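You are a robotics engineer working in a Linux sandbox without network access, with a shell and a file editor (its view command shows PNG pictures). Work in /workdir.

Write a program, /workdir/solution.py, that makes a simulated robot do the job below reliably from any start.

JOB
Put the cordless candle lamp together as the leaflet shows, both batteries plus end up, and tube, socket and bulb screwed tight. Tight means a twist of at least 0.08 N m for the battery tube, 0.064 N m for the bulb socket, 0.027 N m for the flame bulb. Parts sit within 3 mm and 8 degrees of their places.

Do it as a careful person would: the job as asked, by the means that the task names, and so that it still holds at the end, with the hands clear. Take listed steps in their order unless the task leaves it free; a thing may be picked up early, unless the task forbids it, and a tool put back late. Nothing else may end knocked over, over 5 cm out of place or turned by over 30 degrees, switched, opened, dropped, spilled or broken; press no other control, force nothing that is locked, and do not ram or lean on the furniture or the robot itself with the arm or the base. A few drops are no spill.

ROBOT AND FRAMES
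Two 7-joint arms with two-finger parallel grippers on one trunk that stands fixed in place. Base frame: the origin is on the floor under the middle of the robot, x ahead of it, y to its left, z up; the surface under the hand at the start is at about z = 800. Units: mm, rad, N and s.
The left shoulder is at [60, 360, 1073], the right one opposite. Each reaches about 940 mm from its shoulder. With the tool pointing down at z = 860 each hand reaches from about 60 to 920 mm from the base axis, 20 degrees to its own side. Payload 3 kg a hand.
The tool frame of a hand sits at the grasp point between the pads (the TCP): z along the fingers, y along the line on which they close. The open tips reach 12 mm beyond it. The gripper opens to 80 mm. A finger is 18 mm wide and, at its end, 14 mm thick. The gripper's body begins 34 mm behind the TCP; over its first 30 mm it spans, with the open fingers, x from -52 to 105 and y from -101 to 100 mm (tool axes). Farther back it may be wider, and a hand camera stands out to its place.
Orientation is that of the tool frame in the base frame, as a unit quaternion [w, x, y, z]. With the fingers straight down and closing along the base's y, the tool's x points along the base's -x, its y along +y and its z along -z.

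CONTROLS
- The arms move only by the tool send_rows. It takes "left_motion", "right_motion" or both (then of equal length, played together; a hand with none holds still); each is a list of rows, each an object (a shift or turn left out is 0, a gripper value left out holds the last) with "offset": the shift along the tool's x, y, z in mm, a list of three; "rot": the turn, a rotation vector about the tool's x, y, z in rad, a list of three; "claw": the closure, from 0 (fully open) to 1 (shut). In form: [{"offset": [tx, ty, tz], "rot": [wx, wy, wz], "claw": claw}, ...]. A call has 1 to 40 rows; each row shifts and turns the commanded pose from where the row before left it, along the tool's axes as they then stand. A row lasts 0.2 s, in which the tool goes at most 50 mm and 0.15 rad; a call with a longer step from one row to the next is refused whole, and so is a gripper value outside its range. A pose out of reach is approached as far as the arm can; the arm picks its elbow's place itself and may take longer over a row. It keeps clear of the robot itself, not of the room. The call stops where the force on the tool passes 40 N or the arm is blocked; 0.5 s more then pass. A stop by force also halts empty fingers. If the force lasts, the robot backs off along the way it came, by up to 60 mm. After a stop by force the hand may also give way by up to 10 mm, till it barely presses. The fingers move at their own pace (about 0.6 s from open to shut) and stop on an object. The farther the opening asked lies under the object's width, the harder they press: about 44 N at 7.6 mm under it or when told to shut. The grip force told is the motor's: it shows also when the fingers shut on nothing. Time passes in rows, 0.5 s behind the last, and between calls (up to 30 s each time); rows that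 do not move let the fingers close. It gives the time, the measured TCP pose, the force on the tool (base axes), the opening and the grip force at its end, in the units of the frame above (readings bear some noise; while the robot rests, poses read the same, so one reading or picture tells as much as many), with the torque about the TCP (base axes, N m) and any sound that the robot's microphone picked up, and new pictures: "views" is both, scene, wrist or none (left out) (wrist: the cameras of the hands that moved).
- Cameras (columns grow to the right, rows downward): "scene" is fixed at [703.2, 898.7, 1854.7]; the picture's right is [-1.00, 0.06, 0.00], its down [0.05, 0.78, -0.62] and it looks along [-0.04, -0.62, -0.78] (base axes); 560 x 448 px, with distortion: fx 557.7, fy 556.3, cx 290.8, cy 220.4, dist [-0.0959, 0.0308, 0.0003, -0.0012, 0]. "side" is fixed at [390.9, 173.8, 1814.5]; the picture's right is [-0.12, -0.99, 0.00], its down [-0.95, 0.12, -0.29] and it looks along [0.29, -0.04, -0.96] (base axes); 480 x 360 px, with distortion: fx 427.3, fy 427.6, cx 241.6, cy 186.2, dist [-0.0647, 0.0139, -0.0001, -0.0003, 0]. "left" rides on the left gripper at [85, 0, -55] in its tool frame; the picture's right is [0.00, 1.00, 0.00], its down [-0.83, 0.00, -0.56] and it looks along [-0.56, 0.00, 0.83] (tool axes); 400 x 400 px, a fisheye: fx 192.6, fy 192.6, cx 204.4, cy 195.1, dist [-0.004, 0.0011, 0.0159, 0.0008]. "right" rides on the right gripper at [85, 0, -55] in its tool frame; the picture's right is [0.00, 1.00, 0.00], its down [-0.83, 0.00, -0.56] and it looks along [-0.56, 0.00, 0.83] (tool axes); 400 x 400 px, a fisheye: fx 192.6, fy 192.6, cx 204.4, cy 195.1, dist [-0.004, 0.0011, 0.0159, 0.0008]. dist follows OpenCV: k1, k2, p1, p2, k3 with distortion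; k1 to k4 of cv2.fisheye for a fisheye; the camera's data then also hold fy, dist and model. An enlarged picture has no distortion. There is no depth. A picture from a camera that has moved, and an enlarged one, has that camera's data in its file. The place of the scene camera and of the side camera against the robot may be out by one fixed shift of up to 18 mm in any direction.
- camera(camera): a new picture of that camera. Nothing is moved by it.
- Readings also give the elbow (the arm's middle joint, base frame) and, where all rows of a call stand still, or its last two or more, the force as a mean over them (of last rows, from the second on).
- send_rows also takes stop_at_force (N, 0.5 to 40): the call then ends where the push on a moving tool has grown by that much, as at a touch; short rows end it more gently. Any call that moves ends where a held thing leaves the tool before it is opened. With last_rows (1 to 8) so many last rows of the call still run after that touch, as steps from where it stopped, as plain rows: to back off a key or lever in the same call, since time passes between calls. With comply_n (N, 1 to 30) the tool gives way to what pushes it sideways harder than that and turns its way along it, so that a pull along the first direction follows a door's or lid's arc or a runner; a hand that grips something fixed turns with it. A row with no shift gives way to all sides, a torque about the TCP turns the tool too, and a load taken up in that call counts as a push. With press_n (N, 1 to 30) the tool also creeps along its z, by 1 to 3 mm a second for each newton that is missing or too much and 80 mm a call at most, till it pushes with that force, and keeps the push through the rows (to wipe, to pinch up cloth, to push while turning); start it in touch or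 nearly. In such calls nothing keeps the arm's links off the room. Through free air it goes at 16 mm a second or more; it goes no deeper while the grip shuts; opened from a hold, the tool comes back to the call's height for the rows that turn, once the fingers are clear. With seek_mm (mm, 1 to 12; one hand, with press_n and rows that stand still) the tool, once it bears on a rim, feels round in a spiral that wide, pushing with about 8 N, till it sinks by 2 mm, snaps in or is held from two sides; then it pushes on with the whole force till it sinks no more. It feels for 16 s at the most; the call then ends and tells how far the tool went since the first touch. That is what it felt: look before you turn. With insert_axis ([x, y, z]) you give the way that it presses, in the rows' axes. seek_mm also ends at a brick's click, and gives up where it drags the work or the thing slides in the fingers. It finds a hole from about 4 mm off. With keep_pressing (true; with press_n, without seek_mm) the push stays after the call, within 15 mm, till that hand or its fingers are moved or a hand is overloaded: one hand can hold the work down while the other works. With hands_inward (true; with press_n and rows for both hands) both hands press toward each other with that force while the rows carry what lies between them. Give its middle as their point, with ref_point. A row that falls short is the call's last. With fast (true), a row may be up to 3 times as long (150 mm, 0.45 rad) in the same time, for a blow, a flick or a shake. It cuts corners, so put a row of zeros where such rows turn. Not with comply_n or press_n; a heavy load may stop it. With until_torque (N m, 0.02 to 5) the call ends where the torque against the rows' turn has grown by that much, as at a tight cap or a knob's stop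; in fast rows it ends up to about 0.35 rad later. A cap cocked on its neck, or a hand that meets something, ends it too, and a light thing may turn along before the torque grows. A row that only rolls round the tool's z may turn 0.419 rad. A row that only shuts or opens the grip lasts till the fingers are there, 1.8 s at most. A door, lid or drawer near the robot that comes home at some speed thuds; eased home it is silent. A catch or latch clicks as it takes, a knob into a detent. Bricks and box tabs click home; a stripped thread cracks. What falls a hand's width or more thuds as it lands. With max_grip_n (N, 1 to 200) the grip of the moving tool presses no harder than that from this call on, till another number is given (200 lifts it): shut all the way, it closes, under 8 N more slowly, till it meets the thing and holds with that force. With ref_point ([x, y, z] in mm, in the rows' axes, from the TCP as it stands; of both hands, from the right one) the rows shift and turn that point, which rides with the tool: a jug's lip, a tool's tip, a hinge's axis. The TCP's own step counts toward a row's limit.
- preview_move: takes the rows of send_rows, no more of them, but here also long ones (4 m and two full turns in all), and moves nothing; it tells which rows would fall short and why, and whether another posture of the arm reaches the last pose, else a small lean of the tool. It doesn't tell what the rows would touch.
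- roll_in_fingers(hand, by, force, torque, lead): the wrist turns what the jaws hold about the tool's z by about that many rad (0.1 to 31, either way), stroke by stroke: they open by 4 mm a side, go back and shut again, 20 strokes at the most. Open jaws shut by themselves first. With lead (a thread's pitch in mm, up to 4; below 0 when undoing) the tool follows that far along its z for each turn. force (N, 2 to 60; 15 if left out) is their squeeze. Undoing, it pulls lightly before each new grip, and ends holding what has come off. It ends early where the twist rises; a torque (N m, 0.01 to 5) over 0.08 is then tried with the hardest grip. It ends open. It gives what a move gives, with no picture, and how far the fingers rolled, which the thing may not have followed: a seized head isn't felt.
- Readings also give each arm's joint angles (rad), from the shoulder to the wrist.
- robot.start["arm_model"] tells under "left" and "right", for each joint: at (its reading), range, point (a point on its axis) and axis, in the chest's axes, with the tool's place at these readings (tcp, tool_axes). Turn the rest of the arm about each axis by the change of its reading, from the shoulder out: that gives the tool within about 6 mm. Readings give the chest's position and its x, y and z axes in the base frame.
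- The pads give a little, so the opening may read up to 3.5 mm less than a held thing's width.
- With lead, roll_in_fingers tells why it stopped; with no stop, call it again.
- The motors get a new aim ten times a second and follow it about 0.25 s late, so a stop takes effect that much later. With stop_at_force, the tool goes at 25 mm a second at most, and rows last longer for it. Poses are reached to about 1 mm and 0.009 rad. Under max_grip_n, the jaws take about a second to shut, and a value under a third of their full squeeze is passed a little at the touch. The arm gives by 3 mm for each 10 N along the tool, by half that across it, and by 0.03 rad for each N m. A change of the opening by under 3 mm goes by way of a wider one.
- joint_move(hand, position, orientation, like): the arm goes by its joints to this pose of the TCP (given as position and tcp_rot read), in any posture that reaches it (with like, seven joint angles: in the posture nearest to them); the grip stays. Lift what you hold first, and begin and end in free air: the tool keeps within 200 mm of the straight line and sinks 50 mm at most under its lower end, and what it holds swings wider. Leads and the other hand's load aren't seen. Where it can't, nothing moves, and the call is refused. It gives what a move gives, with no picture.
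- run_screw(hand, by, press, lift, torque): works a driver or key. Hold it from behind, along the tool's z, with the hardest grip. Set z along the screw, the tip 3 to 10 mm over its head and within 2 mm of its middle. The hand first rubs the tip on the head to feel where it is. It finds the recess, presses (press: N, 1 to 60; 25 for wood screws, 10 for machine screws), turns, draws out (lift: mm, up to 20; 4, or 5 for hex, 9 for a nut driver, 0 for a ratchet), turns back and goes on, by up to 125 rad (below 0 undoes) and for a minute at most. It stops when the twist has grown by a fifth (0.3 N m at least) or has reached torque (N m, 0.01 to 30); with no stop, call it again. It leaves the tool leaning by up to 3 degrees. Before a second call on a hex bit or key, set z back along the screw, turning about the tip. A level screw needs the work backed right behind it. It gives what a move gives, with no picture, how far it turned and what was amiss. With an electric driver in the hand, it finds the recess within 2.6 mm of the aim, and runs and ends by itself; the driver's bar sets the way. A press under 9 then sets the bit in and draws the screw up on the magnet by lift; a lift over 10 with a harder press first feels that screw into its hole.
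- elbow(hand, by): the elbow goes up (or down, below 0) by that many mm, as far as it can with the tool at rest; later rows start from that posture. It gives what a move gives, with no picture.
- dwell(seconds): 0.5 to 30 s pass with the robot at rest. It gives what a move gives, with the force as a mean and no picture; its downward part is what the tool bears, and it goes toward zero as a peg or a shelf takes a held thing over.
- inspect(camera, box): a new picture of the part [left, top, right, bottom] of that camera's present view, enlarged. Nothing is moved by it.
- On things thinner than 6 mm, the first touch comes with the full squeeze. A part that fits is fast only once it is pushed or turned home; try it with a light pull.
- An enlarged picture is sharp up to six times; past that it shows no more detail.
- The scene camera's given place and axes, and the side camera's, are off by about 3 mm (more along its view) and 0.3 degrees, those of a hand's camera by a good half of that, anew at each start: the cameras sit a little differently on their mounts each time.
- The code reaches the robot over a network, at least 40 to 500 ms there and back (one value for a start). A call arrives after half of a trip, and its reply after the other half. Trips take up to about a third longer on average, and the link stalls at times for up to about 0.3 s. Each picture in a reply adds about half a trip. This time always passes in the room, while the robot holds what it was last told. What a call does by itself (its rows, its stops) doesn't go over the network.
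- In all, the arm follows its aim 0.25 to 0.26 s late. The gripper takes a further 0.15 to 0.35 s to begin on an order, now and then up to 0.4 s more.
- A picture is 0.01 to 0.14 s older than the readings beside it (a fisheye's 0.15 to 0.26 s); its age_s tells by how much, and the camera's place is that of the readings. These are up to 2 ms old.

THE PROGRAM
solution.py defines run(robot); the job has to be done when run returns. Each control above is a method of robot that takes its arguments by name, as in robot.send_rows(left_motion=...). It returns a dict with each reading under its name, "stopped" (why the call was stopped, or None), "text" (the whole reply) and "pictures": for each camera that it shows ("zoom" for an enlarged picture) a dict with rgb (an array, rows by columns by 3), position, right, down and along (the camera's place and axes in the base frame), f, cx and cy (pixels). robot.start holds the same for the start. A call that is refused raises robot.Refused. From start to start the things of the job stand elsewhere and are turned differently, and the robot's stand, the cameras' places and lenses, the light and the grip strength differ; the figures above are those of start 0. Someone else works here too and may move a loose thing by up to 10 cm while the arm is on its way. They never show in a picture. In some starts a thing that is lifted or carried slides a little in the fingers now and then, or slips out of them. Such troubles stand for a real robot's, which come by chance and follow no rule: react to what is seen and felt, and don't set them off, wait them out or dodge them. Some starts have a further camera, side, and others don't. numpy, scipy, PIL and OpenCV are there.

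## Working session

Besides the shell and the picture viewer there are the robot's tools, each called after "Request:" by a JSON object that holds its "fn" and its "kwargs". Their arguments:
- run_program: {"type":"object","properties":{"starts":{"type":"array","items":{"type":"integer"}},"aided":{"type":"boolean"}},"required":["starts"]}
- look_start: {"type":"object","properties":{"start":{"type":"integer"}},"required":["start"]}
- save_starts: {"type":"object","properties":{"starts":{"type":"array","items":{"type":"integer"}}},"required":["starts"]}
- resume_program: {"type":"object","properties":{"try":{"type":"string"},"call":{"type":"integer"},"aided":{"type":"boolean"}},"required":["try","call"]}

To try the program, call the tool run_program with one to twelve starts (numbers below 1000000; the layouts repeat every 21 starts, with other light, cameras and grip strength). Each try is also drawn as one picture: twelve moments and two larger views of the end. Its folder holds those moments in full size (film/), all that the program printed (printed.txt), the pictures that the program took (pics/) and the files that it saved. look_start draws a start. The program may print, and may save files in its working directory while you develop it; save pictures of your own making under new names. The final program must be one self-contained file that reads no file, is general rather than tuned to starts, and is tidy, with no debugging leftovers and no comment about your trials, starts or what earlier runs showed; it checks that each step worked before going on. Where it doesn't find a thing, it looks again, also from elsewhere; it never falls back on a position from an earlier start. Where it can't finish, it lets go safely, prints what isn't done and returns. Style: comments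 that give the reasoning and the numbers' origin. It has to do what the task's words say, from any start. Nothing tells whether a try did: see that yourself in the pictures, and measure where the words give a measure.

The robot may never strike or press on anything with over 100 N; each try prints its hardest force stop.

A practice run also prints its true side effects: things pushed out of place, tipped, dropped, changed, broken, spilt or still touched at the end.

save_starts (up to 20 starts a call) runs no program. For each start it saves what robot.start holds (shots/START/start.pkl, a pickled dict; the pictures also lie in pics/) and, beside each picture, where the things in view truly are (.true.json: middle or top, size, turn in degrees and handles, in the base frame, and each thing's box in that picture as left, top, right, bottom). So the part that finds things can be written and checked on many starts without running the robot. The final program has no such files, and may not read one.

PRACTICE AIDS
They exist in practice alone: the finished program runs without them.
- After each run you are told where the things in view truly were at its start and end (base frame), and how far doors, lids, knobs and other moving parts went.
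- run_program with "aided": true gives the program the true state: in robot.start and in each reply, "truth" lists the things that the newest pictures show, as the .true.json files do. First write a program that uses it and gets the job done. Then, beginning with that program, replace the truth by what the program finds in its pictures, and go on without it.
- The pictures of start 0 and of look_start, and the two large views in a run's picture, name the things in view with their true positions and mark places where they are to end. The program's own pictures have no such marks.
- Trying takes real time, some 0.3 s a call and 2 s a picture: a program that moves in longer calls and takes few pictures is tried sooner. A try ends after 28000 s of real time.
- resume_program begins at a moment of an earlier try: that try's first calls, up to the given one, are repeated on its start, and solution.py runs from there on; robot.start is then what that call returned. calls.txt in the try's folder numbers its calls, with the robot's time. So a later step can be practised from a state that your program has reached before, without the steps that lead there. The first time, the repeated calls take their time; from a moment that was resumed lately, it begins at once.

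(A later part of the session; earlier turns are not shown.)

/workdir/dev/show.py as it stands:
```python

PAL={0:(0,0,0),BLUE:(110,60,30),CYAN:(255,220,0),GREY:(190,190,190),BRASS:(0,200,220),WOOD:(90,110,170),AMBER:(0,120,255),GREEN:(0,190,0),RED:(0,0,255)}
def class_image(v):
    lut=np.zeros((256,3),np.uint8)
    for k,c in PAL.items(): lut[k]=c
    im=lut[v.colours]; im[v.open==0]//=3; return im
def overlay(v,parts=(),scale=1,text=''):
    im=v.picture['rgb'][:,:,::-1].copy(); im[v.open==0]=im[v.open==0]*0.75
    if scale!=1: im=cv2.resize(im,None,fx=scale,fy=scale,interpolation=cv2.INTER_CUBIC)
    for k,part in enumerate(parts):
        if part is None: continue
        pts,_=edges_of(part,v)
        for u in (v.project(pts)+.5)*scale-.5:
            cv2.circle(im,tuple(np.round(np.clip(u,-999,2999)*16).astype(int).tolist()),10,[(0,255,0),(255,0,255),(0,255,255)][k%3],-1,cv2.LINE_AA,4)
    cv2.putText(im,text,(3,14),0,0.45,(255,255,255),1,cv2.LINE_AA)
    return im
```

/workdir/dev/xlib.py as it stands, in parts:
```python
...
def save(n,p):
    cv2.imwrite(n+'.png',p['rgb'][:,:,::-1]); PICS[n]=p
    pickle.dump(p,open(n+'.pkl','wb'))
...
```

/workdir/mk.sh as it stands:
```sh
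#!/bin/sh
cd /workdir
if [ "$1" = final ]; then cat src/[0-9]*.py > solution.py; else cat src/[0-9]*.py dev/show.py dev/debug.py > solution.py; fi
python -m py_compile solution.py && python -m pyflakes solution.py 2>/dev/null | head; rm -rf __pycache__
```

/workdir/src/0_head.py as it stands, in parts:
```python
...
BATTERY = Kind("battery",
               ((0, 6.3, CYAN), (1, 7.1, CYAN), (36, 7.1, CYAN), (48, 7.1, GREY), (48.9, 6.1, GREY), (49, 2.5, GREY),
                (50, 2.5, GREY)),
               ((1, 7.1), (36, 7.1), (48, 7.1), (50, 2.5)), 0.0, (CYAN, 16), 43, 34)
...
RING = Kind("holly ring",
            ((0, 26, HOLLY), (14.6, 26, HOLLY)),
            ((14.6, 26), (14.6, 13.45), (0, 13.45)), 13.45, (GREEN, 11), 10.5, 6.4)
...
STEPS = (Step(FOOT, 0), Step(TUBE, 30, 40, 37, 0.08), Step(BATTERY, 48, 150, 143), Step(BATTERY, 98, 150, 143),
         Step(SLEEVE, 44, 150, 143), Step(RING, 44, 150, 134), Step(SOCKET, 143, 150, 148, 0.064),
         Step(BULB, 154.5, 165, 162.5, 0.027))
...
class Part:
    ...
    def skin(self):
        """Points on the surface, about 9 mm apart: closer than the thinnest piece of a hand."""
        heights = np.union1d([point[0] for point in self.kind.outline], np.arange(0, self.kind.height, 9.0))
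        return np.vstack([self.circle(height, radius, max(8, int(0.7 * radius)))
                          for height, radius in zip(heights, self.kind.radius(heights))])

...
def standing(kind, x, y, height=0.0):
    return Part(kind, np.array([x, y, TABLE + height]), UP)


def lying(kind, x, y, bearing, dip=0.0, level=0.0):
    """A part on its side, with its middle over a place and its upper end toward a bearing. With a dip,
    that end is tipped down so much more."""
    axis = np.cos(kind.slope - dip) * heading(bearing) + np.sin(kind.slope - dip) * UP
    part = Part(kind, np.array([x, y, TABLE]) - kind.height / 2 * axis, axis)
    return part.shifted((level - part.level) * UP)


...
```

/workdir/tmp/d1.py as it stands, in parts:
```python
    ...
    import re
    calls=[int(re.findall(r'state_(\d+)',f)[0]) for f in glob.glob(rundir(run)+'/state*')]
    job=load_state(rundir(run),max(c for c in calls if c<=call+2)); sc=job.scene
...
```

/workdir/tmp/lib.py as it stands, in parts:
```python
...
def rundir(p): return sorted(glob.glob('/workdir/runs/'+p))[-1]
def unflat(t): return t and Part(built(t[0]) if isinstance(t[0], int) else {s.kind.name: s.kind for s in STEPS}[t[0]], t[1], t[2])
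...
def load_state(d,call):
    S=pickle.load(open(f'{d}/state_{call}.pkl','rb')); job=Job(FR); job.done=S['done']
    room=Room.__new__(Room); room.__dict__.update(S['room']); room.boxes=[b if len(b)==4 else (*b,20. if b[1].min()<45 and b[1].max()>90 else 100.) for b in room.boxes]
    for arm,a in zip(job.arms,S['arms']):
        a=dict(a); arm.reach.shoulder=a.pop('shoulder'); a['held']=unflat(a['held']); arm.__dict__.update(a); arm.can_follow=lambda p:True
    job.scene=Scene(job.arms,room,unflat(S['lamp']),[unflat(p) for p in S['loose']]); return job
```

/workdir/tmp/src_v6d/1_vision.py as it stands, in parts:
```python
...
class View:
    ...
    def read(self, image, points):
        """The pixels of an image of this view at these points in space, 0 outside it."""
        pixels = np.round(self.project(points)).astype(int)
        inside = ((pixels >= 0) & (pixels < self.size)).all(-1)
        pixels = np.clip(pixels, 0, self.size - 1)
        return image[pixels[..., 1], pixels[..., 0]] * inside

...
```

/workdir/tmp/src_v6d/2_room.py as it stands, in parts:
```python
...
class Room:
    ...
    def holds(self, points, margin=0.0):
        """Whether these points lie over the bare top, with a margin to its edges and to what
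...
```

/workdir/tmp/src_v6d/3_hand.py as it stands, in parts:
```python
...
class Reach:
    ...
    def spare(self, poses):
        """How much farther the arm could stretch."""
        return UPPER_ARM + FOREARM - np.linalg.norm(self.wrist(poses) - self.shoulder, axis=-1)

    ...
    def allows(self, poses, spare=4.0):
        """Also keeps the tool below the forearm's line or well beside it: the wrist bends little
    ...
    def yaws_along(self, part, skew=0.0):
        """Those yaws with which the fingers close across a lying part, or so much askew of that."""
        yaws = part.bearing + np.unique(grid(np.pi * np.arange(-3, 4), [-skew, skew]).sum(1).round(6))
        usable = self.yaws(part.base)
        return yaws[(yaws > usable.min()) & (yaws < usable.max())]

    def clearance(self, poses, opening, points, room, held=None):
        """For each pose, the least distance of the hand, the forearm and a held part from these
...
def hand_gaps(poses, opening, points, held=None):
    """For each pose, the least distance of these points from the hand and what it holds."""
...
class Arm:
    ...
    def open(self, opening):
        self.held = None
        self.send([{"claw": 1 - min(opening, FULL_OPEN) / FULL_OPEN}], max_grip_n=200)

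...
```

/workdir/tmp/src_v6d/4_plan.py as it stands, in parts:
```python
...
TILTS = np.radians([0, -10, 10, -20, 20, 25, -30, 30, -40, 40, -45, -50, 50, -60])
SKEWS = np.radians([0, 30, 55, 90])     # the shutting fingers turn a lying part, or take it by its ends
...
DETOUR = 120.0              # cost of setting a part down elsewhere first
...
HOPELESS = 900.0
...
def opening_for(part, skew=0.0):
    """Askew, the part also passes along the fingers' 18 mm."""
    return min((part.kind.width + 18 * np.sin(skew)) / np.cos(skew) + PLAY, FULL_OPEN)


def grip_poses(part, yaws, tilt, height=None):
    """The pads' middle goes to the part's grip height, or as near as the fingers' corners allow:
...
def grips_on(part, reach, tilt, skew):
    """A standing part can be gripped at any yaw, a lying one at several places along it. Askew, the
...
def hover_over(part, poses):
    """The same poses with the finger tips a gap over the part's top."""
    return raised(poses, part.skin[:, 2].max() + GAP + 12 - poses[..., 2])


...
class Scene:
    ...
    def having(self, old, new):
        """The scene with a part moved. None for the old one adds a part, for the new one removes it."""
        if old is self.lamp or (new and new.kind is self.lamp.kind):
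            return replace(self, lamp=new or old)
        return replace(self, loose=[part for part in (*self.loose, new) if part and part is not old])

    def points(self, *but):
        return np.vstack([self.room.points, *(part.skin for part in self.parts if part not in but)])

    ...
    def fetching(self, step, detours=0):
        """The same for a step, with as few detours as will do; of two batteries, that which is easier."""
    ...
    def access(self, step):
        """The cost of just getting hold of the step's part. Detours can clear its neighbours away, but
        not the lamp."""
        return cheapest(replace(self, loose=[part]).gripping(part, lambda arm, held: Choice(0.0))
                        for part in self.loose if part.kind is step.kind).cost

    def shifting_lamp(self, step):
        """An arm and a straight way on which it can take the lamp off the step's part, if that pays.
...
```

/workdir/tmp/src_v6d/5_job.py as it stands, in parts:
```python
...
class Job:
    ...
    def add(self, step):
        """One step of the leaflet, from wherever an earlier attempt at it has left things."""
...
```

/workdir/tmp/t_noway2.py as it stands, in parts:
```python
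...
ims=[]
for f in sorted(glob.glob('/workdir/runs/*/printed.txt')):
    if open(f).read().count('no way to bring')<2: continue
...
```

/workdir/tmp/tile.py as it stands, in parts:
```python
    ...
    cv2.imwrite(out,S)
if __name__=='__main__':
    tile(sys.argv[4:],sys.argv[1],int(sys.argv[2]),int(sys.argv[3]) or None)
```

```bash
cd /workdir && ./mk.sh && cat dev/debug.py dev/drop.py mkawk.sh dev/awk*.py 2>/dev/null; ls dev
```

```text
# ---- development only ----
import pickle, time, traceback, os
np.set_printoptions(precision=1, suppress=True, linewidth=220)
LOG = open('log.txt', 'w'); S = dict(calls=0, clock=0, truth=None, n=0, views=0)
def log(*a): print(f"{S['calls']:3d} {S['clock']:5.0f}", *a, file=LOG, flush=True)
TRUE_NAME = {'foot': 'weighted lamp foot', 'lamp': 'weighted lamp foot'}
def swivel(r,k):
    w,x,y,z=r[k+'_tcp_rot']; t=Rotation.from_quat([x,y,z,w]).as_matrix()[:,2]; sh=np.array([60,360 if k=='left' else -360,1073.]); e=np.array(r[k+'_elbow'])
    fl=np.array(r[k+'_position'])-207*t; wr=fl-88*square_to(fl-e,t); a=unit(wr-sh); up=square_to(UP,a); return np.arctan2((e-sh)@np.cross(up,a),(e-sh)@up)
class Spy:
    def __init__(s, robot): s.r = robot; s.start = robot.start; s.Refused = robot.Refused
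    def __getattr__(s, name):
        def call(**kw):
            S['calls'] += 1
            try: r = getattr(s.r, name)(**kw)
            except s.r.Refused as e: log('REFUSED', name, e); raise
            S['clock'] = r.get('clock', S['clock'])
            if r.get('truth'): S['truth'] = r['truth']
            if name == 'send_rows':
                k = 'left' if 'left_motion' in kw else 'right'
                extra = [l[:170] for l in r['text'].split('\n') if not l.startswith(('left_', 'right_', 'chest', 'clock', 'truth')) and 'joints allow' not in l and 'so far' not in l and l.strip()]
                log(f"  . {k[0]} n={len(kw[k+'_motion'])}", {a: b for a, b in kw.items() if 'motion' not in a and a != 'insert_axis'} or '', np.array(r[k+'_position']), 'F', np.array(r[k+'_force']), f"Tz {r[k+'_ft_torque'][2]:.2f} w {r[k+'_grip_width']} j {' '.join(f'{a:.2f}' for a in r[k+'_joint angles'])} sw {swivel(r,k):.2f}", extra or '')
            elif name == 'joint_move':
                k = kw['hand']; log('  . JOINT', k, np.array(r[k+'_position']), f"j {' '.join(f'{a:.2f}' for a in r[k+'_joint angles'])}", [l[:170] for l in r['text'].split('\n') if not l.startswith(('left_', 'right_', 'chest', 'clock', 'truth')) and l.strip()])
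            elif name == 'preview_move' and 'every row is' not in r['text']: log('  . preview', r['text'][:200])
            return r
        return call
def error(part):
    T = [t for t in S['truth'] or [] if t['name'] == TRUE_NAME.get(part.kind.name, part.kind.name)]
    if not T: return ''
    mid = part.at(20.0) if part.kind.name == 'lamp' else part.middle
    t = min(T, key=lambda t: np.linalg.norm(mid - t['centre']))
    return f"err {mid - t['centre']} tilt {np.degrees(np.arccos(min(part.axis[2], 1))):.0f}/{t['tilt']}"
def keep(view):
    if not hasattr(view, 'id'):
        S['views'] += 1; view.id = S['views']
        state = {k: v for k, v in view.__dict__.items() if k not in ('rgb', 'slopes', 'colours')}
        pickle.dump(dict(view=state, truth=S['truth'], balance=S.get('balance', {}).get(id(view))), open(f'v{view.id:03d}.pkl', 'wb'))
    return view.id
_view = Arm.view
def view(self, picture):
    v = _view(self, picture); v.balance = self.balance; keep(v); return v
Arm.view = view
def spy_fit(f):
    def g(view, part, *a, **k):
        found, strength = f(view, part, *a, **k); S['n'] += 1
        local = found.seen_from(view.tool_position, view.tool_rotation)
        like = likeness(found, view)
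        log(f"#{S['n']} v{keep(view)} fit{len(a[0])}{'s' if len(a) > 2 and a[2] else ''} {part.kind.name} moved {found.base - part.base} s={strength:.2f} like={like[0]:.2f}/{like[1]:.2f}", error(found), f"local {local.base} {np.degrees(tilt_of(local)):.1f}")
        cv2.imwrite(f"f{S['n']:03d}.jpg", overlay(view, [found], 1, f"{S['n']} {f.__name__} {strength:.2f}"), [1, 93])
        pickle.dump(dict(f=f.__name__, view=view.id, open=np.packbits(view.open), part=flat(part), found=flat(found), args=[[flat(p) if isinstance(p, Part) else p for p in x] if isinstance(x, list) else x for x in a]), open(f"f{S['n']:03d}.pkl", 'wb'))
        return found, strength
    return g
def flat(p): return (p.kind.name if p.kind.name != 'lamp' else [built(n) is p.kind for n in range(1, 9)].index(True) + 1, p.base, p.axis) if p else None
def unflat(t): return t and Part(built(t[0]) if isinstance(t[0], int) else {s.kind.name: s.kind for s in STEPS}[t[0]], t[1], t[2])
fit = spy_fit(fit)
_nub = cap_strength
def cap_strength(view, battery):
    s = _nub(view, battery); S['n'] += 1; log(f"#{S['n']} v{keep(view)} cap {battery.base} {s:.2f} other level {_nub(view, battery.shifted(UP * (50 if battery.base[2] < 870 else -50))):.2f}"); return s
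_spot = spot
def spot(models, views, *a, **k):
    score, part = _spot(models, views, *a, **k)
    log(f'spot {models[0].kind.name} in v{views[0].id}+{len(views)-1} {score:.2f}', *((part.base, part.axis.round(2).tolist(), error(part)) if part else ())); return score, part
def trace(name):
    f = getattr(Job, name)
    def g(self, *a, **k):
        log('>', name, *[x.side if isinstance(x, Arm) else x.kind.name if isinstance(x, (Step, Part)) else np.round(x, 2).tolist() if isinstance(x, np.ndarray) else f'{x.arm.side} {x.part.kind.name} cost {x.cost:.0f} {np.round(x.pose, 2).tolist()} -> {flat(x.target)}' if isinstance(x, Choice) else '' for x in a])
        if name in ('add', 'fetch'):
            sc = self.scene
            pickle.dump(dict(done=self.done, room=sc.room.__dict__, lamp=flat(sc.lamp), loose=[flat(p) for p in sc.loose], arms=[{k: flat(v) if k == 'held' else v for k, v in x.__dict__.items() if k not in ('robot', 'reach')} | dict(shoulder=x.reach.shoulder) for x in self.arms]), open(f"state_{S['calls']}.pkl", 'wb'))
        try: return f(self, *a, **k)
        except Trouble as e: log('! trouble in', name, e); raise
    setattr(Job, name, g)
for name in ('survey', 'pick_up', 'take_on_lamp', 'put_aside', 'set_down', 'place_foot', 'shift_lamp', 'fetch', 'insert', 'screw', 'confirm', 'add', 'withdraw'): trace(name)
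_run = run
def run(robot):
    t0 = time.time()
    try: _run(Spy(robot))
    except Exception: log(traceback.format_exc()); print('CRASH', traceback.format_exc().splitlines()[-1])
    log('END'); print(f"robot time {S['clock']:.0f} s, calls {S['calls']}, real {time.time() - t0:.0f} s")
# ---- practice only: let go of a part in mid-carry, as a slip would ----
_send = Arm.send; _insert = Job.insert; D = dict(armed=False, done=set(), rng=None)
def insert(self, arm, step):
    if D['rng'] is None: D['rng'] = np.random.default_rng(int(1e3 * abs(self.robot.start['pictures']['left']['rgb'].mean())) + SEED)
    if not D['done']: D['steps'] = D.get('steps') or set(D['rng'].choice(STEPS_TO_DROP, COUNT, replace=False).tolist())
    D['armed'] = self.done in D['steps'] and self.done not in D['done']; D['done'].add(self.done)
    return _insert(self, arm, step)
def send(self, rows, **options):
    if D['armed'] and self.held is not None and len(rows) > 12:
        D['armed'] = False; k = int(D['rng'].integers(*(ROWS or (6, len(rows) - 2)))); rows = [dict(r) for r in rows[:k + 3]]
        rows[k]['claw'] = 1 - min(self.opening + 12, 80) / 80
        log('SABOTAGE drop', self.held.kind.name, k, len(rows))
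        self.robot.send_rows(**{f'{self.side}_motion': rows})
        return _send(self, [{'claw': 1.0}])
    return _send(self, rows, **options)
Arm.send, Job.insert = send, insert
#!/bin/sh
# mkawk.sh shifts leaves "[steps]" where seed
cd /workdir
{ cat src/[0-9]*.py dev/show.py dev/debug.py; echo "SHIFTS = $1; LEAVES = $2; LEAVE_STEPS = $3; WHERE = '$4'; SEED = ${5:-0}"; cat dev/awk.py; } > solution.py
python -m py_compile solution.py; rm -rf __pycache__
# ---- practice only: force lamp shifts; leave parts on the block or beside the foot ----
_fetch = Job.fetch; _insert = Job.insert; D = dict(shifted=set(), left=set(), rng=None)
def rng(job):
    if D['rng'] is None:
        D['rng'] = np.random.default_rng(int(1e3 * abs(job.robot.start['pictures']['left']['rgb'].mean())) + SEED)
        D['shift_at'] = set(D['rng'].choice(range(1, 8), SHIFTS, replace=False).tolist())
        D['leave_at'] = set(D['rng'].choice(LEAVE_STEPS, LEAVES, replace=False).tolist())
    return D['rng']
def fetch(self, step):
    rng(self)
    if self.done in D['shift_at'] and self.done not in D['shifted']:
        D['shifted'].add(self.done); access = Scene.access; first = [True]
        def fake(scene, step):
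            if first: first.pop(); return np.inf
            return D['rng'].uniform(0, 100)
        Scene.access = fake; shift = self.scene.shifting_lamp(step); Scene.access = access
        log('SABOTAGE shift', self.done, shift.target and shift.target.base - self.scene.lamp.base)
        if shift.arm: self.shift_lamp(shift.arm, shift.target)
    return _fetch(self, step)
def insert(self, arm, step):
    r = rng(self)
    if self.done in D['leave_at'] and self.done not in D['left']:
        D['left'].add(self.done); sc = self.scene; held = arm.held
        for _ in range(300):
            tip = r.choice([0, 1, 1]) * 0.9
            if WHERE == 'block':
                middle, half, axes, _ = next(b for b in sc.room.boxes if b[3] == BLOCK_HEIGHT)
                long = axes[:, int(half[1] > half[0])]; place = middle + long * r.uniform(-30, 30) + 23 * UP
                bearing = np.arctan2(long[1], long[0]) + np.pi * r.integers(2)
            else:
                a = r.uniform(0, 2 * np.pi); place = sc.lamp.base + (49 + held.kind.widest) * heading(a) + 3 * UP; bearing = a + np.pi / 2 * r.choice([-1, 1]); tip = 0.9
            axis = np.cos(tip) * UP + np.sin(tip) * heading(bearing)
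            target = Part(held.kind, place - (tip > 0) * 0.4 * held.kind.height * heading(bearing), axis); target = target.shifted((place[2] - TABLE - target.level) * UP)
            c = sc.setting_down(arm, held, target) if not tip else None
            if tip:
                yaws = arm.reach.yaws_along(target)
                poses = np.vstack([poses_for(target.base, held.base, yaws, tilt_of(held) + s * tip) for s in (-1, 1)]).reshape(-1, 6)
                poses = poses[rotation_of(poses) @ held.axis @ target.axis > 0.99]
                c = sc.easiest(arm, poses, hover_over(target, poses), opening_for(held))
            if c.cost < 400: break
        else: log('no awkward place'); return _insert(self, arm, step)
        log('SABOTAGE leave', held.kind.name, WHERE, tip, target.base)
        self.travel(arm, raised(c.pose, 30.0)); arm.move(c.pose); arm.open(arm.opening + 20); arm.move(raised(arm.aim, 60.0)); self.offers = 1
        raise Trouble('left in an awkward place on purpose')
    return _insert(self, arm, step)
Job.fetch, Job.insert = fetch, insert
awk.py
cal.py
catch.py
debug.py
drop.py
flip.py
resume.py
sab.py
show.py
x1.py
xlib.py
```

View /workdir/runs/053_start311/film/11_571s.png

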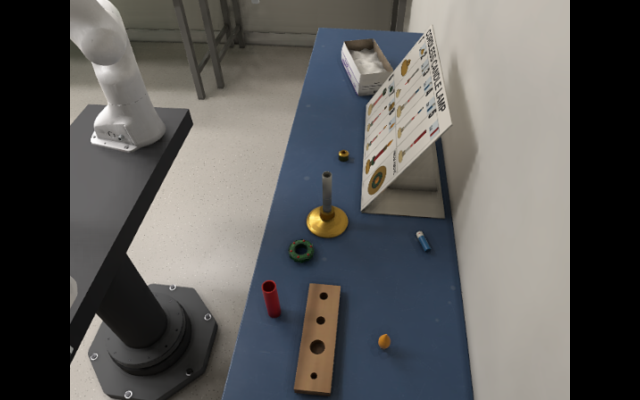

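Request:
{"fn": "run_program", "kwargs": {"starts": [311], "aided": true}}

```text
start 311: the program ran to its end; ended at 606 s after 316 calls; force stops 0; side effects: none; picture: runs/054_start311/film.png
truly, at the start (base frame, mm): weighted lamp foot middle [747.0, -35.0, 820.0], turned -28.0 degrees; battery middle [895.0, -56.0, 825.0], turned -39.0 degrees; battery middle [777.0, -218.0, 825.0], turned -74.0 degrees; candle sleeve middle [590.0, -208.0, 848.0], turned 5.0 degrees; holly ring middle [621.0, -69.0, 808.0], turned 23.0 degrees; battery tube middle [609.0, 105.0, 860.0], turned 60.0 degrees; bulb socket middle [686.0, 236.0, 811.0], turned 153.0 degrees; flame bulb middle [795.0, -258.0, 829.0], turned 160.0 degrees; drilled parts block middle [680.0, -250.0, 810.0], turned -90.0 degrees; leaflet middle [834.0, 265.0, 933.0], turned -90.0 degrees
truly, at the end (base frame, mm): weighted lamp foot middle [623.0, 21.0, 820.0], turned -7.0 degrees; battery middle [624.0, 21.0, 873.0], turned 9.0 degrees; battery middle [623.0, 21.0, 923.0], turned -27.0 degrees; candle sleeve middle [622.0, 21.0, 892.0], turned 15.0 degrees; holly ring middle [623.0, 19.0, 852.0], turned 15.0 degrees; battery tube middle [623.0, 21.0, 890.0], turned 56.0 degrees; bulb socket middle [623.0, 21.0, 954.0], turned 80.0 degrees; flame bulb middle [623.0, 21.0, 984.0], turned -178.0 degrees; tissue box middle [729.0, 651.0, 836.0], turned -72.0 degrees
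truly, parts that move: top wrapping sideboard drawer slides from 0 (shut) to 308 (open) mm: 0 at the start, 0 to 0 on the way, 0 at the end; right wrapping sideboard door turns from 0 (shut) to 108 (open) degrees: 0 at the start, 0 to 0 on the way, 0 at the end; middle wrapping sideboard drawer slides from 0 (shut) to 308 (open) mm: 0 at the start, 0 to 0 on the way, 0 at the end
Step 3, attempt 1: the battery left the fingers.
Step 4, attempt 1: the battery is not where it was.
The lamp is together.
robot time 606 s, calls 316, real 746 s
```

```bash
cd /workdir && cp tmp/final_v6.py solution.py && grep -v '^ *[0-9]* *[0-9]*   \. ' runs/054_start311/log.txt | cut -c1-220 | sed -n 1,90p; ls runs/054_start311/state*
```

```text
  0     0 > survey
 20    23 spot foot in v1+7 0.89 [746.2 -35.8 800. ] [0.0, 0.0, 1.0] err [-0.8 -0.8  0. ] tilt 0/0
 20    23 spot battery tube in v1+7 0.87 [608.5 104.2 800. ] [0.0, 0.0, 1.0] err [-0.5 -0.8  0. ] tilt 0/0
 20    23 spot candle sleeve in v1+7 0.83 [ 589.  -210.2  800. ] [0.0, 0.0, 1.0] err [-1.  -2.2  0. ] tilt 0/0
 20    23 spot flame bulb in v1+7 0.74 [ 794.5 -259.1  800. ] [0.0, 0.0, 1.0] err [-0.5 -1.1  0.5] tilt 0/0
 20    23 spot holly ring in v1+7 0.70 [620.1 -70.  800. ] [0.0, 0.0, 1.0] err [-0.9 -1.  -0.7] tilt 0/0
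 20    23 spot battery in v1+7 0.90 [893.1 -54.7 800. ] [0.0, 0.0, 1.0] err [-1.9  1.3  0. ] tilt 0/0
 20    23 spot battery in v1+7 0.89 [ 775.5 -217.4  800. ] [0.0, 0.0, 1.0] err [-1.5  0.6  0. ] tilt 0/0
 20    23 spot bulb socket in v1+7 0.84 [685.2 235.3 800. ] [0.0, 0.0, 1.0] err [-0.8 -0.7  0. ] tilt 0/0
 20    23 > place_foot
 20    23 > pick_up right foot cost 30 [746.2, -35.76, 831.5, 0.0, -0.0, 1.3] -> ('foot', array([620.,  20., 800.]), array([0., 0., 1.]))
 26    57 #1 v10 fit2 foot moved [1.2 0.9 0. ] s=0.60 like=0.91/1.00 err [0.4 0.1 0. ] tilt 0/0 local [-1.7 -0.7 67.3] -0.2
 29    62 > set_down right foot
 32    68 #2 v11 fit1 foot moved [-0.  -0.   0.6] s=0.55 like=0.84/0.81 err [ 0.5 -0.7 -0.1] tilt 0/0 local [ 0.4  0.  31.1] -0.0
 32    68 #3 v11 fit1 foot moved [-0.  -0.   0.6] s=0.55 like=0.85/0.81 err [ 0.5 -0.7 -0.1] tilt 0/0 local [ 0.4  0.  31.1] -0.0
 32    68 #4 v11 fit1s foot moved [-0.   0.3  0.6] s=0.56 like=0.86/0.81 err [ 0.5 -0.6 -0.1] tilt 1/0 local [ 0.1  0.  31.1] -0.6
 32    68 #5 v11 fit2s foot moved [-0.   0.6  0.4] s=0.56 like=0.89/0.81 err [ 0.4 -0.3 -0.2] tilt 1/0 local [-0.2  0.  31.3] -0.6
 37    75 #6 v12 fit2 foot moved [0.4 0.2 0. ] s=0.55 like=0.91/1.00 err [0.2 0.6 0. ] tilt 0/0 local [-0.2 -0.  66.4] -0.0
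 37    75 > add battery tube
 37    75 > fetch battery tube
 37    75 > pick_up left battery tube cost 0 [608.52, 104.17, 910.0, -0.0, -0.0, -1.3] -> None
 43    88 #7 v14 fit2 battery tube moved [0.6 0.8 0. ] s=0.53 like=0.63/1.00 err [ 0.1 -0.1  0. ] tilt 0/0 local [  0.    1.7 146.9] -0.1
 46    93 > insert left battery tube
 49    99 #8 v15 fit1 battery tube moved [-0.   0.   0.9] s=0.47 like=0.64/0.92 err [-0.2  0.   0.7] tilt 0/0 local [ -0.    0.  108.5] -0.0
 49    99 #9 v15 fit1 battery tube moved [-0.   0.   0.9] s=0.47 like=0.64/0.92 err [-0.2  0.   0.7] tilt 0/0 local [ -0.    0.  108.5] -0.0
 49    99 #10 v15 fit1s battery tube moved [ 0.1 -0.6  1. ] s=0.48 like=0.63/0.92 err [-0.2 -0.3  0.8] tilt 0/0 local [ -0.6   0.  108.4] -0.3
 49    99 #11 v15 fit2s battery tube moved [ 0.2 -0.9  0.5] s=0.48 like=0.65/0.92 err [-0.1 -0.8  0.3] tilt 0/0 local [ -0.9  -0.  108.9] -0.1
 49    99 #12 v15 fit2 foot moved [-0.3 -0.3  0. ] s=0.52 like=0.86/0.91 err [-0.1  0.3  0. ] tilt 0/0 local [ 28.8  -0.4 164.2] 0.0
 53   105 > screw left battery tube
 76   155 > confirm battery tube left
 79   158 #13 v16 fit2 lamp moved [-1.8  0.4  0. ] s=0.53 like=0.84/1.00 err [-0.5 -0.2  0. ] tilt 0/0 local [  3.1  -0.2 177.4] 0.4
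 79   158 #14 v16 fit1 battery tube moved [ 0.   0.  -5.7] s=0.48 like=0.37/1.00 err [-0.5 -0.2  0.3] tilt 0/0 local [  2.9  -0.2 147.1] 0.4
 79   158 > add battery
 79   158 > fetch battery
 79   158 > pick_up right battery cost 1 [775.52, -217.36, 846.0, 0.0, 0.0, 1.58] -> None
 85   170 #15 v18 fit2 battery moved [ 1.7 -0.4  0. ] s=0.55 like=0.95/1.00 err [0.2 0.2 0. ] tilt 0/0 local [-0.4 -1.9 76.3] 0.3
 88   175 > insert right battery
 90   177 ! trouble in insert the battery left the fingers
 90   177 ! trouble in add the battery left the fingers
 90   177 > survey
109   200 spot lamp in v19+7 0.75 [619.4  19.  800. ] [0.0, 0.0, 1.0] err [-1.6 -2.   0. ] tilt 0/0
109   200 spot lamp in v19+7 0.76 [619.4  19.  800. ] [0.0, 0.0, 1.0] err [-1.6 -2.   0. ] tilt 0/0
109   200 spot candle sleeve in v19+7 0.86 [ 589.1 -210.   800. ] [0.0, 0.0, 1.0] err [-0.9 -2.   0. ] tilt 0/0
109   200 spot flame bulb in v19+7 0.71 [ 795.8 -259.3  800. ] [0.0, 0.0, 1.0] err [ 0.8 -1.3  0.5] tilt 0/0
109   200 spot holly ring in v19+7 0.69 [619.9 -69.9 800. ] [0.0, 0.0, 1.0] err [-1.1 -0.9 -0.7] tilt 0/0
109   200 spot battery in v19+7 0.89 [893.  -54.6 800. ] [0.0, 0.0, 1.0] err [-2.   1.4  0. ] tilt 0/0
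109   200 spot battery in v19+7 0.13 [ 801.5 -214.8  800. ] [0.0, 0.0, 1.0] err [ 3.5  0.2 18. ] tilt 0/90
109   200 spot battery in v19+7 0.84 [ 771.9 -215.9  807.1] [1.0, 0.06, 0.0] err [-1.2  0.6  0.1] tilt 90/90
109   200 spot battery in v19+7 0.00
109   200 spot battery in v19+7 0.00
109   200 spot bulb socket in v19+7 0.81 [686.  236.3 800. ] [0.0, 0.0, 1.0] err [-0.   0.3  0. ] tilt 0/0
109   200 > add battery
109   200 > fetch battery
109   200 > pick_up right battery cost 83 [891.22, -55.21, 845.3, 0.23, -0.66, 0.34] -> None
115   215 #16 v28 fit2 battery moved [ 2.7 -1.4  0. ] s=0.45 like=0.84/1.00 err [ 0.7 -0.   0. ] tilt 0/0 local [46.  -2.7 61.8] 40.1
118   219 > insert right battery
121   226 #17 v29 fit1 battery moved [0.  0.  0.4] s=0.71 like=0.66/0.82 err [ 0.6 -0.3 -0.2] tilt 0/0 local [27.3 -0.  35.4] 40.1
121   226 #18 v29 fit1 battery moved [0.  0.  0.4] s=0.71 like=0.66/0.82 err [ 0.6 -0.3 -0.2] tilt 0/0 local [27.3 -0.  35.4] 40.1
121   226 #19 v29 fit1s battery moved [-0.1 -0.3  0.4] s=0.71 like=0.65/0.82 err [ 0.6 -0.4 -0.2] tilt 1/0 local [27.6 -0.  35.2] 40.5
121   226 #20 v29 fit2s battery moved [-0.1 -0.4  0.4] s=0.71 like=0.66/0.82 err [ 0.6 -0.6 -0.2] tilt 1/0 local [27.7 -0.  35.1] 40.4
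121   226 #21 v29 fit2 lamp moved [1.6 1.2 0. ] s=0.59 like=0.76/1.00 err [-0.  -0.8  0. ] tilt 0/0 local [147.3  -0.2 152.5] 39.9
127   236 > confirm battery right
133   252 #22 v30 fit2 lamp moved [0.5 0.  0. ] s=0.56 like=0.93/1.00 err [ 0.8 -0.2  0. ] tilt 0/0 local [ 85.3  -0.2 179.2] 0.0
134   252 #23 v31 cap [621.8  20.8 849. ] 0.62 other level 0.31
134   252 > add battery
134   252 > fetch battery
134   252 > pick_up right battery cost 307 [798.27, -214.09, 814.67, -0.1, 0.15, 0.58] -> ('battery', array([778.4, -91.2, 807.1]), array([-0.9, -0.4,  0. ]))
138   264 #24 v33 fit2s battery moved [ 0.9 -2.7  0. ] s=0.63 like=0.83/1.00 err [-0.4 -0.9  0.1] tilt 90/90 local [18.3 10.8 38. ] 80.3
141   269 > set_down right battery
149   288 #25 v34 fit2s battery moved [-2.8  1.3  0. ] s=0.58 like=0.76/1.00 err [0.2 0.3 0.1] tilt 90/90 local [18.9 -1.6 37.8] 80.2
149   288 > pick_up right battery cost 59 [734.51, -106.71, 815.73, 0.13, -0.32, 0.37] -> None
153   298 #26 v36 fit2s battery moved [ 0.1 -0.1  0. ] s=0.01 like=0.06/1.00 err [ 11.3 -78.8   0.1] tilt 90/90 local [-30.1   0.1  48.3] -69.9
153   298 ! trouble in pick_up the battery is not where it was
153   298 ! trouble in fetch the battery is not where it was
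153   298 ! trouble in add the battery is not where it was
153   298 > survey
171   320 spot lamp in v37+7 0.76 [619.4  19.3 800. ] [0.0, 0.0, 1.0] err [-1.6 -1.7  0. ] tilt 0/0
171   320 spot candle sleeve in v37+7 0.82 [ 589.  -210.3  800. ] [0.0, 0.0, 1.0] err [-1.  -2.3  0. ] tilt 0/0
171   320 spot flame bulb in v37+7 0.73 [ 794.1 -259.4  800. ] [0.0, 0.0, 1.0] err [-0.9 -1.4  0.5] tilt 0/0
171   320 spot holly ring in v37+7 0.67 [619.7 -70.  800. ] [0.0, 0.0, 1.0] err [-1.3 -1.  -0.7] tilt 0/0
171   320 spot battery in v37+7 0.03 [711.  -36.8 800. ] [0.0, 0.0, 1.0] err [-30.  -15.8  18. ] tilt 0/90
171   320 spot battery in v37+7 0.82 [755.8   0.2 807.1] [-0.62, -0.79, 0.0] err [-0.6  1.5  0.1] tilt 90/90
171   320 spot battery in v37+7 0.00
171   320 spot battery in v37+7 0.00
171   320 spot bulb socket in v37+7 0.84 [685.6 235.4 800. ] [0.0, 0.0, 1.0] err [-0.4 -0.6  0. ] tilt 0/0
171   320 > add battery
171   320 > fetch battery
171   320 > pick_up right battery cost 111 [739.64, -21.3, 815.73, 0.35, -0.05, 1.43] -> None
177   334 #27 v46 fit2s battery moved [ 1.5 -1.8  0. ] s=0.55 like=0.79/1.00 err [0.6 0.  0.1] tilt 90/90 local [ -9.5 -14.6  38.6] -70.2
180   340 > insert right battery
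runs/054_start311/state_109.pkl
runs/054_start311/state_134.pkl
runs/054_start311/state_171.pkl
runs/054_start311/state_193.pkl
runs/054_start311/state_212.pkl
runs/054_start311/state_231.pkl
runs/054_start311/state_273.pkl
runs/054_start311/state_37.pkl
runs/054_start311/state_79.pkl
```

```bash
cd /workdir && cat > tmp/t_311.py <<'E'
exec(open('/workdir/tmp/lib.py').read())
job=load_state(rundir('054_start311'),134); sc=job.scene
for a in job.arms: a.shunned=[]
old=[p for p in sc.loose if p.kind is BATTERY][0]
sc=sc.having(sc.lamp,standing(sc.lamp.kind,666,20))
print(sc.room.leaflet,sc.room.front,sc.room.back,[a.reach.shoulder for a in job.arms])
part=lying(BATTERY,877,-18,np.radians(111)); sc=sc.having(old,part)
t=time.time(); print(sc.access(STEPS[3]), sc.fetching(STEPS[3],2).cost,time.time()-t)
for arm in job.arms:
  for skew in SKEWS:
    for tilt in sorted(TILTS):
        poses=grips_on(part,arm.reach,tilt,skew); op=opening_for(part,skew)
        for p,h in zip(poses,hover_over(part,poses)):
            pts=sc.points(part)
            sp=min(arm.reach.spare(p),arm.reach.spare(h)); al=arm.reach.allows(p)&arm.reach.allows(h)
            cl=min(arm.reach.clearance(p,op,pts,sc.room)[0],arm.reach.clearance(h,op,pts,sc.room)[0])
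            if sp>-8 and cl>-8: print(arm.side,round(np.degrees(skew)),round(np.degrees(tilt)),np.degrees(p[5]).round(),f'spare {sp:.0f} allows {al} clear {cl:.0f} hand {hand_gaps(p[None],op,pts)[0]:.0f}')
E
python3 tmp/t_311.py
```

```text
(array([738., 264., 800.]), array([1., 0., 0.])) 530.0 946.0 [array([  59.8, -360. , 1073.2]), array([  60. ,  360. , 1073.2])]
inf inf 2.7194793224334717
right 90 -45 201.0 spare 28 allows True clear -5 hand 0
```

```bash
cd /workdir && nproc && cat > tmp/t_311b.py <<'E'
exec(open('/workdir/tmp/lib.py').read())
job=load_state(rundir('054_start311'),134); sc=job.scene
for a in job.arms: a.shunned=[]
old=[p for p in sc.loose if p.kind is BATTERY][0]
sc=sc.having(sc.lamp,standing(sc.lamp.kind,666,20))
part=lying(BATTERY,877,-18,np.radians(111)); sc=sc.having(old,part)
pts=sc.points(part)
for arm in job.arms:
  for skew in np.radians([0,15,30,42,55,65,75,90]):
    for yaw in arm.reach.yaws_along(part,skew):
      best=(-99,)
      for tilt in np.radians(np.arange(-75,60,5)):
        p=grip_poses(part,np.array([yaw]),tilt,25.)[0]; h=hover_over(part,p); op=opening_for(part,skew)
        sp=min(arm.reach.spare(p),arm.reach.spare(h)); al=arm.reach.allows(p)&arm.reach.allows(h)
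        cl=min(arm.reach.clearance(p,op,pts,sc.room)[0],arm.reach.clearance(h,op,pts,sc.room)[0])
        if al and cl>best[0]: best=(round(cl),round(np.degrees(tilt)),round(sp),round(hand_gaps(p[None],op,pts)[0]))
      print(arm.side,round(np.degrees(skew)),round(np.degrees(yaw)),best)
E
python3 tmp/t_311b.py | grep -v '(-99,)'
```

```text
2
right 55 -14 (-28, 45, 7, 0)
right 55 56 (-18, 40, 6, 18)
right 55 166 (-14, -50, 11, 0)
right 65 -4 (-18, 40, 11, 0)
right 65 46 (-8, 35, 6, 2)
right 65 176 (-8, -45, 16, 0)
right 75 6 (-18, 40, 16, 0)
right 75 36 (-11, 35, 11, 0)
right 75 186 (-11, -40, 16, 0)
right 90 21 (-23, 40, 19, 0)
right 90 201 (-12, -45, 22, 0)
left 15 -54 (-48, 55, 6, 0)
left 30 -39 (-28, 45, 7, 0)
left 42 -207 (-13, -40, 5, 0)
left 42 -27 (-18, 40, 5, 0)
left 55 -194 (-20, -50, 10, 0)
left 55 -14 (-28, 45, 8, 0)
left 65 -184 (-32, -50, 8, 0)
left 65 -4 (-36, 45, 5, 0)
left 75 -174 (-47, -60, 7, 0)
left 75 6 (-48, 55, 5, 0)
```

```bash
cd /workdir && cat > tmp/t_slips.py <<'E'
import glob,re,os
import numpy as np
n=0;tot=0
for f in sorted(glob.glob('/workdir/runs/*/log.txt')):
    L=open(f).read().split('\n'); r=f.split('/')[-2]
    if int(r[:3])<15: continue
    tot+=1
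    for i,l in enumerate(L):
        m=re.search(r'! trouble in (insert|set_down|screw|pick_up) the (.*) left the fingers',l)
        if m and not any('SABOTAGE' in x for x in L[max(i-6,0):i]):
            name=m[2]
            rows=[x for x in L[:i] if '  . ' in x and ' n=' in x][-2:]
            pos=[re.findall(r'\[ *([-\d. ]+)\]',x)[0].split() for x in rows]
            sp=[x for x in L[i:i+60] if f'spot {name} in' in x]
            sp=[(float(re.search(r'\+\d+ ([\d.]+)',x)[1]),x) for x in sp if re.search(r'\+\d+ ([\d.]+)',x)]
            best=[re.sub(r'.*\+\d+ ','',x)[:70] for s,x in sp if s>0.5]
            print(r,m[1],name,pos,best[-1:] ); n+=1
print(n,tot)
E
python3 tmp/t_slips.py | sed "s/'//g" | cut -c1-210; ls runs | sed 's/_.*//' | sort | uniq -c | tr '\n' ' '; ls runs/*/state_*.pkl | cut -d/ -f2 | sort -u | wc -l
```

```text
019_start7 insert battery [[709., -245.8, 846.3], [708.8, -245.8, 1006.8]] []
020_start67 insert battery tube [[850.7, -251.1, 910.6], [850.1, -251.6, 1047.]] [0.84 [ 850.5 -253.5  800. ] [0. 0. 1.] err [ 0.5 -1.5  0. ] tilt 0/0]
020_start67 insert candle sleeve [[645.2, -126.5, 886.9], [646.2, -127.1, 1054.6]] [0.75 [ 640.6 -125.5  800. ] [0. 0. 1.] err [-0.4 -0.5  0. ] tilt 0/0]
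020_start74 insert battery tube [[866.1, -43.3, 908.2], [867.5, -44.4, 1039.6]] [0.90 [869.2 -40.9 800. ] [0. 0. 1.] err [2.2 1.1 0. ] tilt 0/0]
020_start75 insert candle sleeve [[657.7, -172.1, 887.6], [658.6, -172.8, 1047.2]] [0.78 [ 653.6 -168.1  800. ] [0. 0. 1.] err [0.6 0.9 0. ] tilt 0/0]
020_start81 insert battery [[575.9, -309.6, 846.4], [574.3, -310., 1014.4]] [0.84 [ 809.1 -401.3  800. ] [0. 0. 1.] err [0.1 0.7 0. ] tilt 0/0]
022_start66 set_down foot [[860.3, -315.9, 831.6], [859.4, -318.7, 999.1]] [0.91 [ 858.4 -320.   800. ] [0.0, 0.0, 1.0] err [0.4 0.  0. ] tilt 0/0]
029_start86 insert battery [[819.8, -226.2, 845.5], [757.3, -59.4, 1021.1]] [0.83 [959.6  65.7 807.1] [-0.73, 0.68, 0.0] err [ 0.4 -0.2  0.1] tilt ]
029_start87 insert battery [[954.2, -198.4, 845.1], [954.8, -197.4, 1009.9]] [0.91 [ 956.5 -197.8  800. ] [0.0, 0.0, 1.0] err [-1.5 -0.8  0. ] tilt ]
031_start110 insert battery tube [[579., 98.9, 909.6], [578.2, 97.1, 1071.8]] [0.89 [580.5  98.  800. ] [0.0, 0.0, 1.0] err [-0.5 -0.   0. ] tilt 0/0]
031_start111 insert bulb socket [[597.1, 271.9, 813.6], [601.5, 274.8, 967.8]] [0.84 [596.3 270.3 800. ] [0.0, 0.0, 1.0] err [0.3 0.3 0. ] tilt 0/0]
035_start141 insert battery [[800.8, -312.7, 846.6], [633.9, -77.8, 1022.7]] [0.79 [ 700.4 -211.4  807.1] [0.46, 0.89, 0.0] err [-2.  -1.2  0.1] til]
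035_start141 set_down battery [[709.5, -196.5, 812.5], [708.1, -198., 976.4]] [0.79 [ 700.4 -211.4  807.1] [0.46, 0.89, 0.0] err [-2.  -1.2  0.1] til]
035_start141 insert bulb socket [[632.4, 57.6, 815.2], [632.7, 57.1, 1004.8]] []
036_start132 set_down foot [[734.8, -35., 831.2], [735.4, -35.9, 1005.7]] [0.88 [682.1 -39.8 800. ] [0.0, 0.0, 1.0] err [ 0.1 -0.8  0. ] tilt 0/0]
037_start152 insert battery tube [[577.9, 97.5, 909.2], [577.9, 99.6, 1068.8]] [0.91 [579.  98. 800.] [0.0, 0.0, 1.0] err [ 0. -0.  0.] tilt 0/0]
037_start156 insert battery tube [[745.4, -128.5, 910.1], [744.8, -129.4, 1060.8]] [0.81 [ 746.  -128.8  800. ] [0.0, 0.0, 1.0] err [1.  0.2 0. ] tilt 0/0]
037_start156 insert battery [[568.1, -156.8, 845.7], [789., -340.8, 1021.5]] [0.66 [ 647.  -240.2  807.1] [-0.92, -0.39, 0.0] err [-0.   0.9  0.1] t]
037_start156 insert bulb socket [[574.8, 117.9, 814.5], [572.7, 116.5, 988.]] [0.68 [592.8 156.9 813. ] [-0.05, 1.0, 0.0] err [-0.8  1.8  2. ] tilt 9]
037_start156 set_down bulb socket [[654.8, -153.5, 816.8], [654.1, -151.9, 985.1]] [0.58 [ 645.4 -149.7  813. ] [-0.15, -0.99, 0.0] err [-0.3 -1.6  2. ] t]
037_start156 insert bulb socket [[672.1, -169.5, 815.4], [670.8, -169.5, 994.7]] [0.74 [ 656.8 -240.6  813. ] [0.12, 0.99, 0.0] err [1.1 1.3 0. ] tilt 9]
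041_start155 insert battery [[662.6, -86.2, 1008.8], [662.8, -86.1, 1025.4]] [0.70 [690.4  94.9 807.1] [-0.17, -0.99, 0.0] err [-2.8  2.2  0.1] tilt]
042_start155 insert bulb socket [[731.7, -57.4, 813.4], [730.7, -56.9, 1002.]] [0.76 [615.2 -12.5 813. ] [0.55, 0.84, 0.0] err [0.2 0.7 0. ] tilt 90/9]
043_start152 insert battery tube [[577., 97.2, 909.1], [577.3, 98.2, 1080.7]] []
043_start156 insert battery [[568.7, -156.8, 846.1], [778., -323.2, 1022.3]] [0.84 [ 649.6 -246.7  807.1] [0.39, -0.92, 0.0] err [  3.5 -10.7 -19.9]]
045_start201 set_down foot [[779.6, -160.9, 831.2], [779.5, -160.8, 1004.5]] [0.92 [ 779.1 -160.   800. ] [0.0, 0.0, 1.0] err [-0.9  0.   0. ] tilt ]
045_start201 insert candle sleeve [[658.3, -172.4, 886.8], [658., -173.2, 1044.9]] [0.74 [ 658.5 -172.2  800. ] [0.0, 0.0, 1.0] err [-0.5  0.8  0. ] tilt ]
045_start204 insert bulb socket [[668.8, 27.2, 814.2], [665.5, 26.3, 995.9]] [0.74 [647.7  69.3 800. ] [0.0, 0.0, 1.0] err [ 0.7  1.3 -2. ] tilt 0/9]
045_start205 insert battery [[830.6, -215.1, 845.3], [656.6, 95., 1021.6]] [0.78 [717.4 -27.8 807.1] [-0.46, -0.89, 0.0] err [-0.2  1.   0.1] tilt]
045_start205 insert battery [[615.6, 136.5, 976.7], [615.6, 133.4, 969.5]] [0.67 [675.5 115.9 807.1] [0.04, 1.0, 0.0] err [-0.4 -0.1  0.1] tilt 90]
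045_start209 insert battery [[706.2, -47.4, 846.1], [706.7, -47.7, 1014.7]] [0.77 [605.4  52.3 807.1] [0.71, -0.71, 0.0] err [-2.  -0.4  0.1] tilt ]
045_start210 insert candle sleeve [[653., -122.9, 886.7], [653.8, -123.8, 1039.]] [0.84 [ 651.9 -123.5  800. ] [0.0, 0.0, 1.0] err [-0.1 -0.5  0. ] tilt ]
045_start211 set_down foot [[852., -233.5, 832.4], [851.1, -234.9, 1004.2]] [0.91 [ 852.4 -230.7  800. ] [0.0, 0.0, 1.0] err [ 0.4 -0.7  0. ] tilt ]
047_start220 insert candle sleeve [[708.6, -45.5, 816.6], [707.6, -46.9, 985.2]] [0.70 [711.  -53.  812.5] [-0.76, 0.66, 0.0] err [-3.3  1.4 -0.5] tilt ]
047_start221 insert battery tube [[865.2, -42.9, 910.2], [865.1, -43.7, 1076.1]] [0.90 [864.3 -34.1 800. ] [0.0, 0.0, 1.0] err [1.3 0.9 0. ] tilt 0/0]
048_start228 set_down foot [[617.2, -104.4, 831.], [617.9, -105.2, 998.8]] [0.84 [ 617.3 -104.7  800. ] [0.0, 0.0, 1.0] err [-0.7  0.3  0. ] tilt ]
048_start234 insert holly ring [[667.7, -128.1, 813.3], [669.5, -126.6, 982.1]] [0.71 [ 650.9 -128.4  800. ] [0.0, 0.0, 1.0] err [-0.1  0.6 -0.7] tilt ]
050_start250 insert battery [[794., -74.6, 846.7], [794.3, -75., 1018.4]] [0.88 [794.7 -77.1 807.1] [-0.82, 0.57, 0.0] err [ 0.2 -0.9  0.1] tilt ]
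051_start263 insert candle sleeve [[775.7, -270.8, 887.], [775.1, -270.9, 1043.8]] [0.82 [ 775.1 -270.7  800. ] [0.0, 0.0, 1.0] err [0.1 0.3 0. ] tilt 0/0]
051_start265 set_down foot [[645.4, 251.1, 831.3], [644.7, 232.6, 1006.4]] [0.87 [646.7 253.6 800. ] [0.0, 0.0, 1.0] err [-0.3  1.6  0. ] tilt 0/0]
051_start265 insert battery [[649.1, 244.2, 977.3], [647.1, 244.6, 973.]] [0.75 [661.3 550.2 807.1] [-0.39, 0.92, 0.0] err [-1.5 -0.8  0.1] tilt ]
051_start267 insert bulb socket [[668.2, 25.9, 813.2], [668.6, 25.6, 998.9]] [0.70 [697.3  10.9 800. ] [0.0, 0.0, 1.0] err [ 1.3  1.9 -2. ] tilt 0/9]
054_start311 insert battery [[776.8, -216.8, 846.6], [776.7, -217.5, 1017.2]] [0.84 [ 771.9 -215.9  807.1] [1.0, 0.06, 0.0] err [-1.2  0.6  0.1] tilt]
43 195
      1 002       1 003       1 004       1 005       1 006       1 007       1 008       1 009       1 010       1 011       1 012      12 013       1 014      10 015       4 016       3 017       6 018       2 019      12 020       1 021       1 022       1 023       4 024       4 025       4 026       4 027       4 028      10 029      10 030      10 031      10 032      12 033       6 034       8 035       6 036       8 037       1 039       4 040       6 041       5 042       3 043      10 044      12 045       6 046       6 047      12 048      10 049      12 050      10 051      11 052      10 053       1 054 144
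```

```bash
cd /workdir && cat > tmp/mc_make.py <<'E'
exec(open('/workdir/tmp/lib.py').read())
import re
rng=np.random.default_rng(0); latest={}
for d in sorted(glob.glob('/workdir/runs/0[45]*')):
    r=d.split('/')[-1]
    if int(r[:3])>=45 and glob.glob(d+'/state_*.pkl') and 'together' in open(d+'/printed.txt').read(): latest[int(r.split('start')[1])%21]=d
print(sorted(latest))
cases=[]
for lay,d in sorted(latest.items()):
    calls=sorted(int(re.findall(r'state_(\d+)',f)[0]) for f in glob.glob(d+'/state_*.pkl')); seen=set()
    for c in calls:
        job=load_state(d,c)
        if job.done in seen: continue
        seen.add(job.done); sc=job.scene; step=STEPS[job.done]
        for a in job.arms: a.shunned=[]
        g=sc.fetching(step); part=g.part or next((p for p in sc.loose if p.kind is step.kind),None)
        if part is None or step.kind is RING: continue
        for k in range(20 if step.kind is BATTERY else 6):
            for _ in range(100):
                if k%2: pos=part.base+rng.normal(0,25,3)
                else: pos=part.base+rng.uniform()*(sc.lamp.base-part.base)+rng.normal(0,90,3)
                new=lying(step.kind,*pos[:2],rng.uniform(0,2*np.pi))
                others=np.vstack([p.skin for p in sc.parts if p is not part])
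                if sc.room.holds(new.skin,0).all() and np.linalg.norm((new.skin[:,None]-others)[...,:2],axis=-1).min()>2 and np.linalg.norm((new.skin-sc.lamp.base)[:,:2],axis=1).min()>45: break
            cases.append((d,c,sc.loose.index(part),(step.kind.name,new.base,new.axis),k%2))
pickle.dump(cases,open('/workdir/tmp/mc.pkl','wb')); print(len(cases))
E
cat > tmp/mc_run.py <<'E'
exec(open('/workdir/tmp/lib.py').read())
if len(sys.argv)>2: exec(open(sys.argv[2]).read())
from multiprocessing import Pool
cases=pickle.load(open('/workdir/tmp/mc.pkl','rb'))
def scene_of(case):
    d,c,i,new,near=case; job=load_state(d,c)
    for a in job.arms: a.shunned=[]
    new=unflat(new); return job,job.scene.having(job.scene.loose[i],new),new
def one(case):
    job,sc,new=scene_of(case); step=STEPS[job.done]
    only=replace(sc,loose=[p for p in sc.loose if p is new or p.kind is not new.kind])
    acc=only.access(step)
    if acc>DETOUR:
        sh=only.shifting_lamp(step)
        if sh.arm: acc=sh.cost
    return acc
if __name__=='__main__':
    t=time.time()
    with Pool(2) as p: R=np.array(p.map(one,cases,8))
    np.save(f'/workdir/tmp/mc_{sys.argv[1]}.npy',R)
    names=np.array([c[3][0] for c in cases]); near=np.array([c[4] for c in cases])
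    for n in sorted(set(names)): print(n,[f'{(R[(names==n)&(near==k)]>=HOPELESS).mean():.3f}' for k in (1,0)],(names==n).sum())
    print(time.time()-t)
E
export OMP_NUM_THREADS=1 OPENBLAS_NUM_THREADS=1; python3 tmp/mc_make.py && python3 tmp/mc_run.py base
```

```text
[1, 3, 4, 5, 6, 7, 8, 9, 11, 12, 15, 17, 18, 20]
896
battery ['0.018', '0.043'] 560
battery tube ['0.048', '0.024'] 84
bulb socket ['0.000', '0.024'] 84
candle sleeve ['0.071', '0.119'] 84
flame bulb ['0.000', '0.095'] 84
232.208811044693
```

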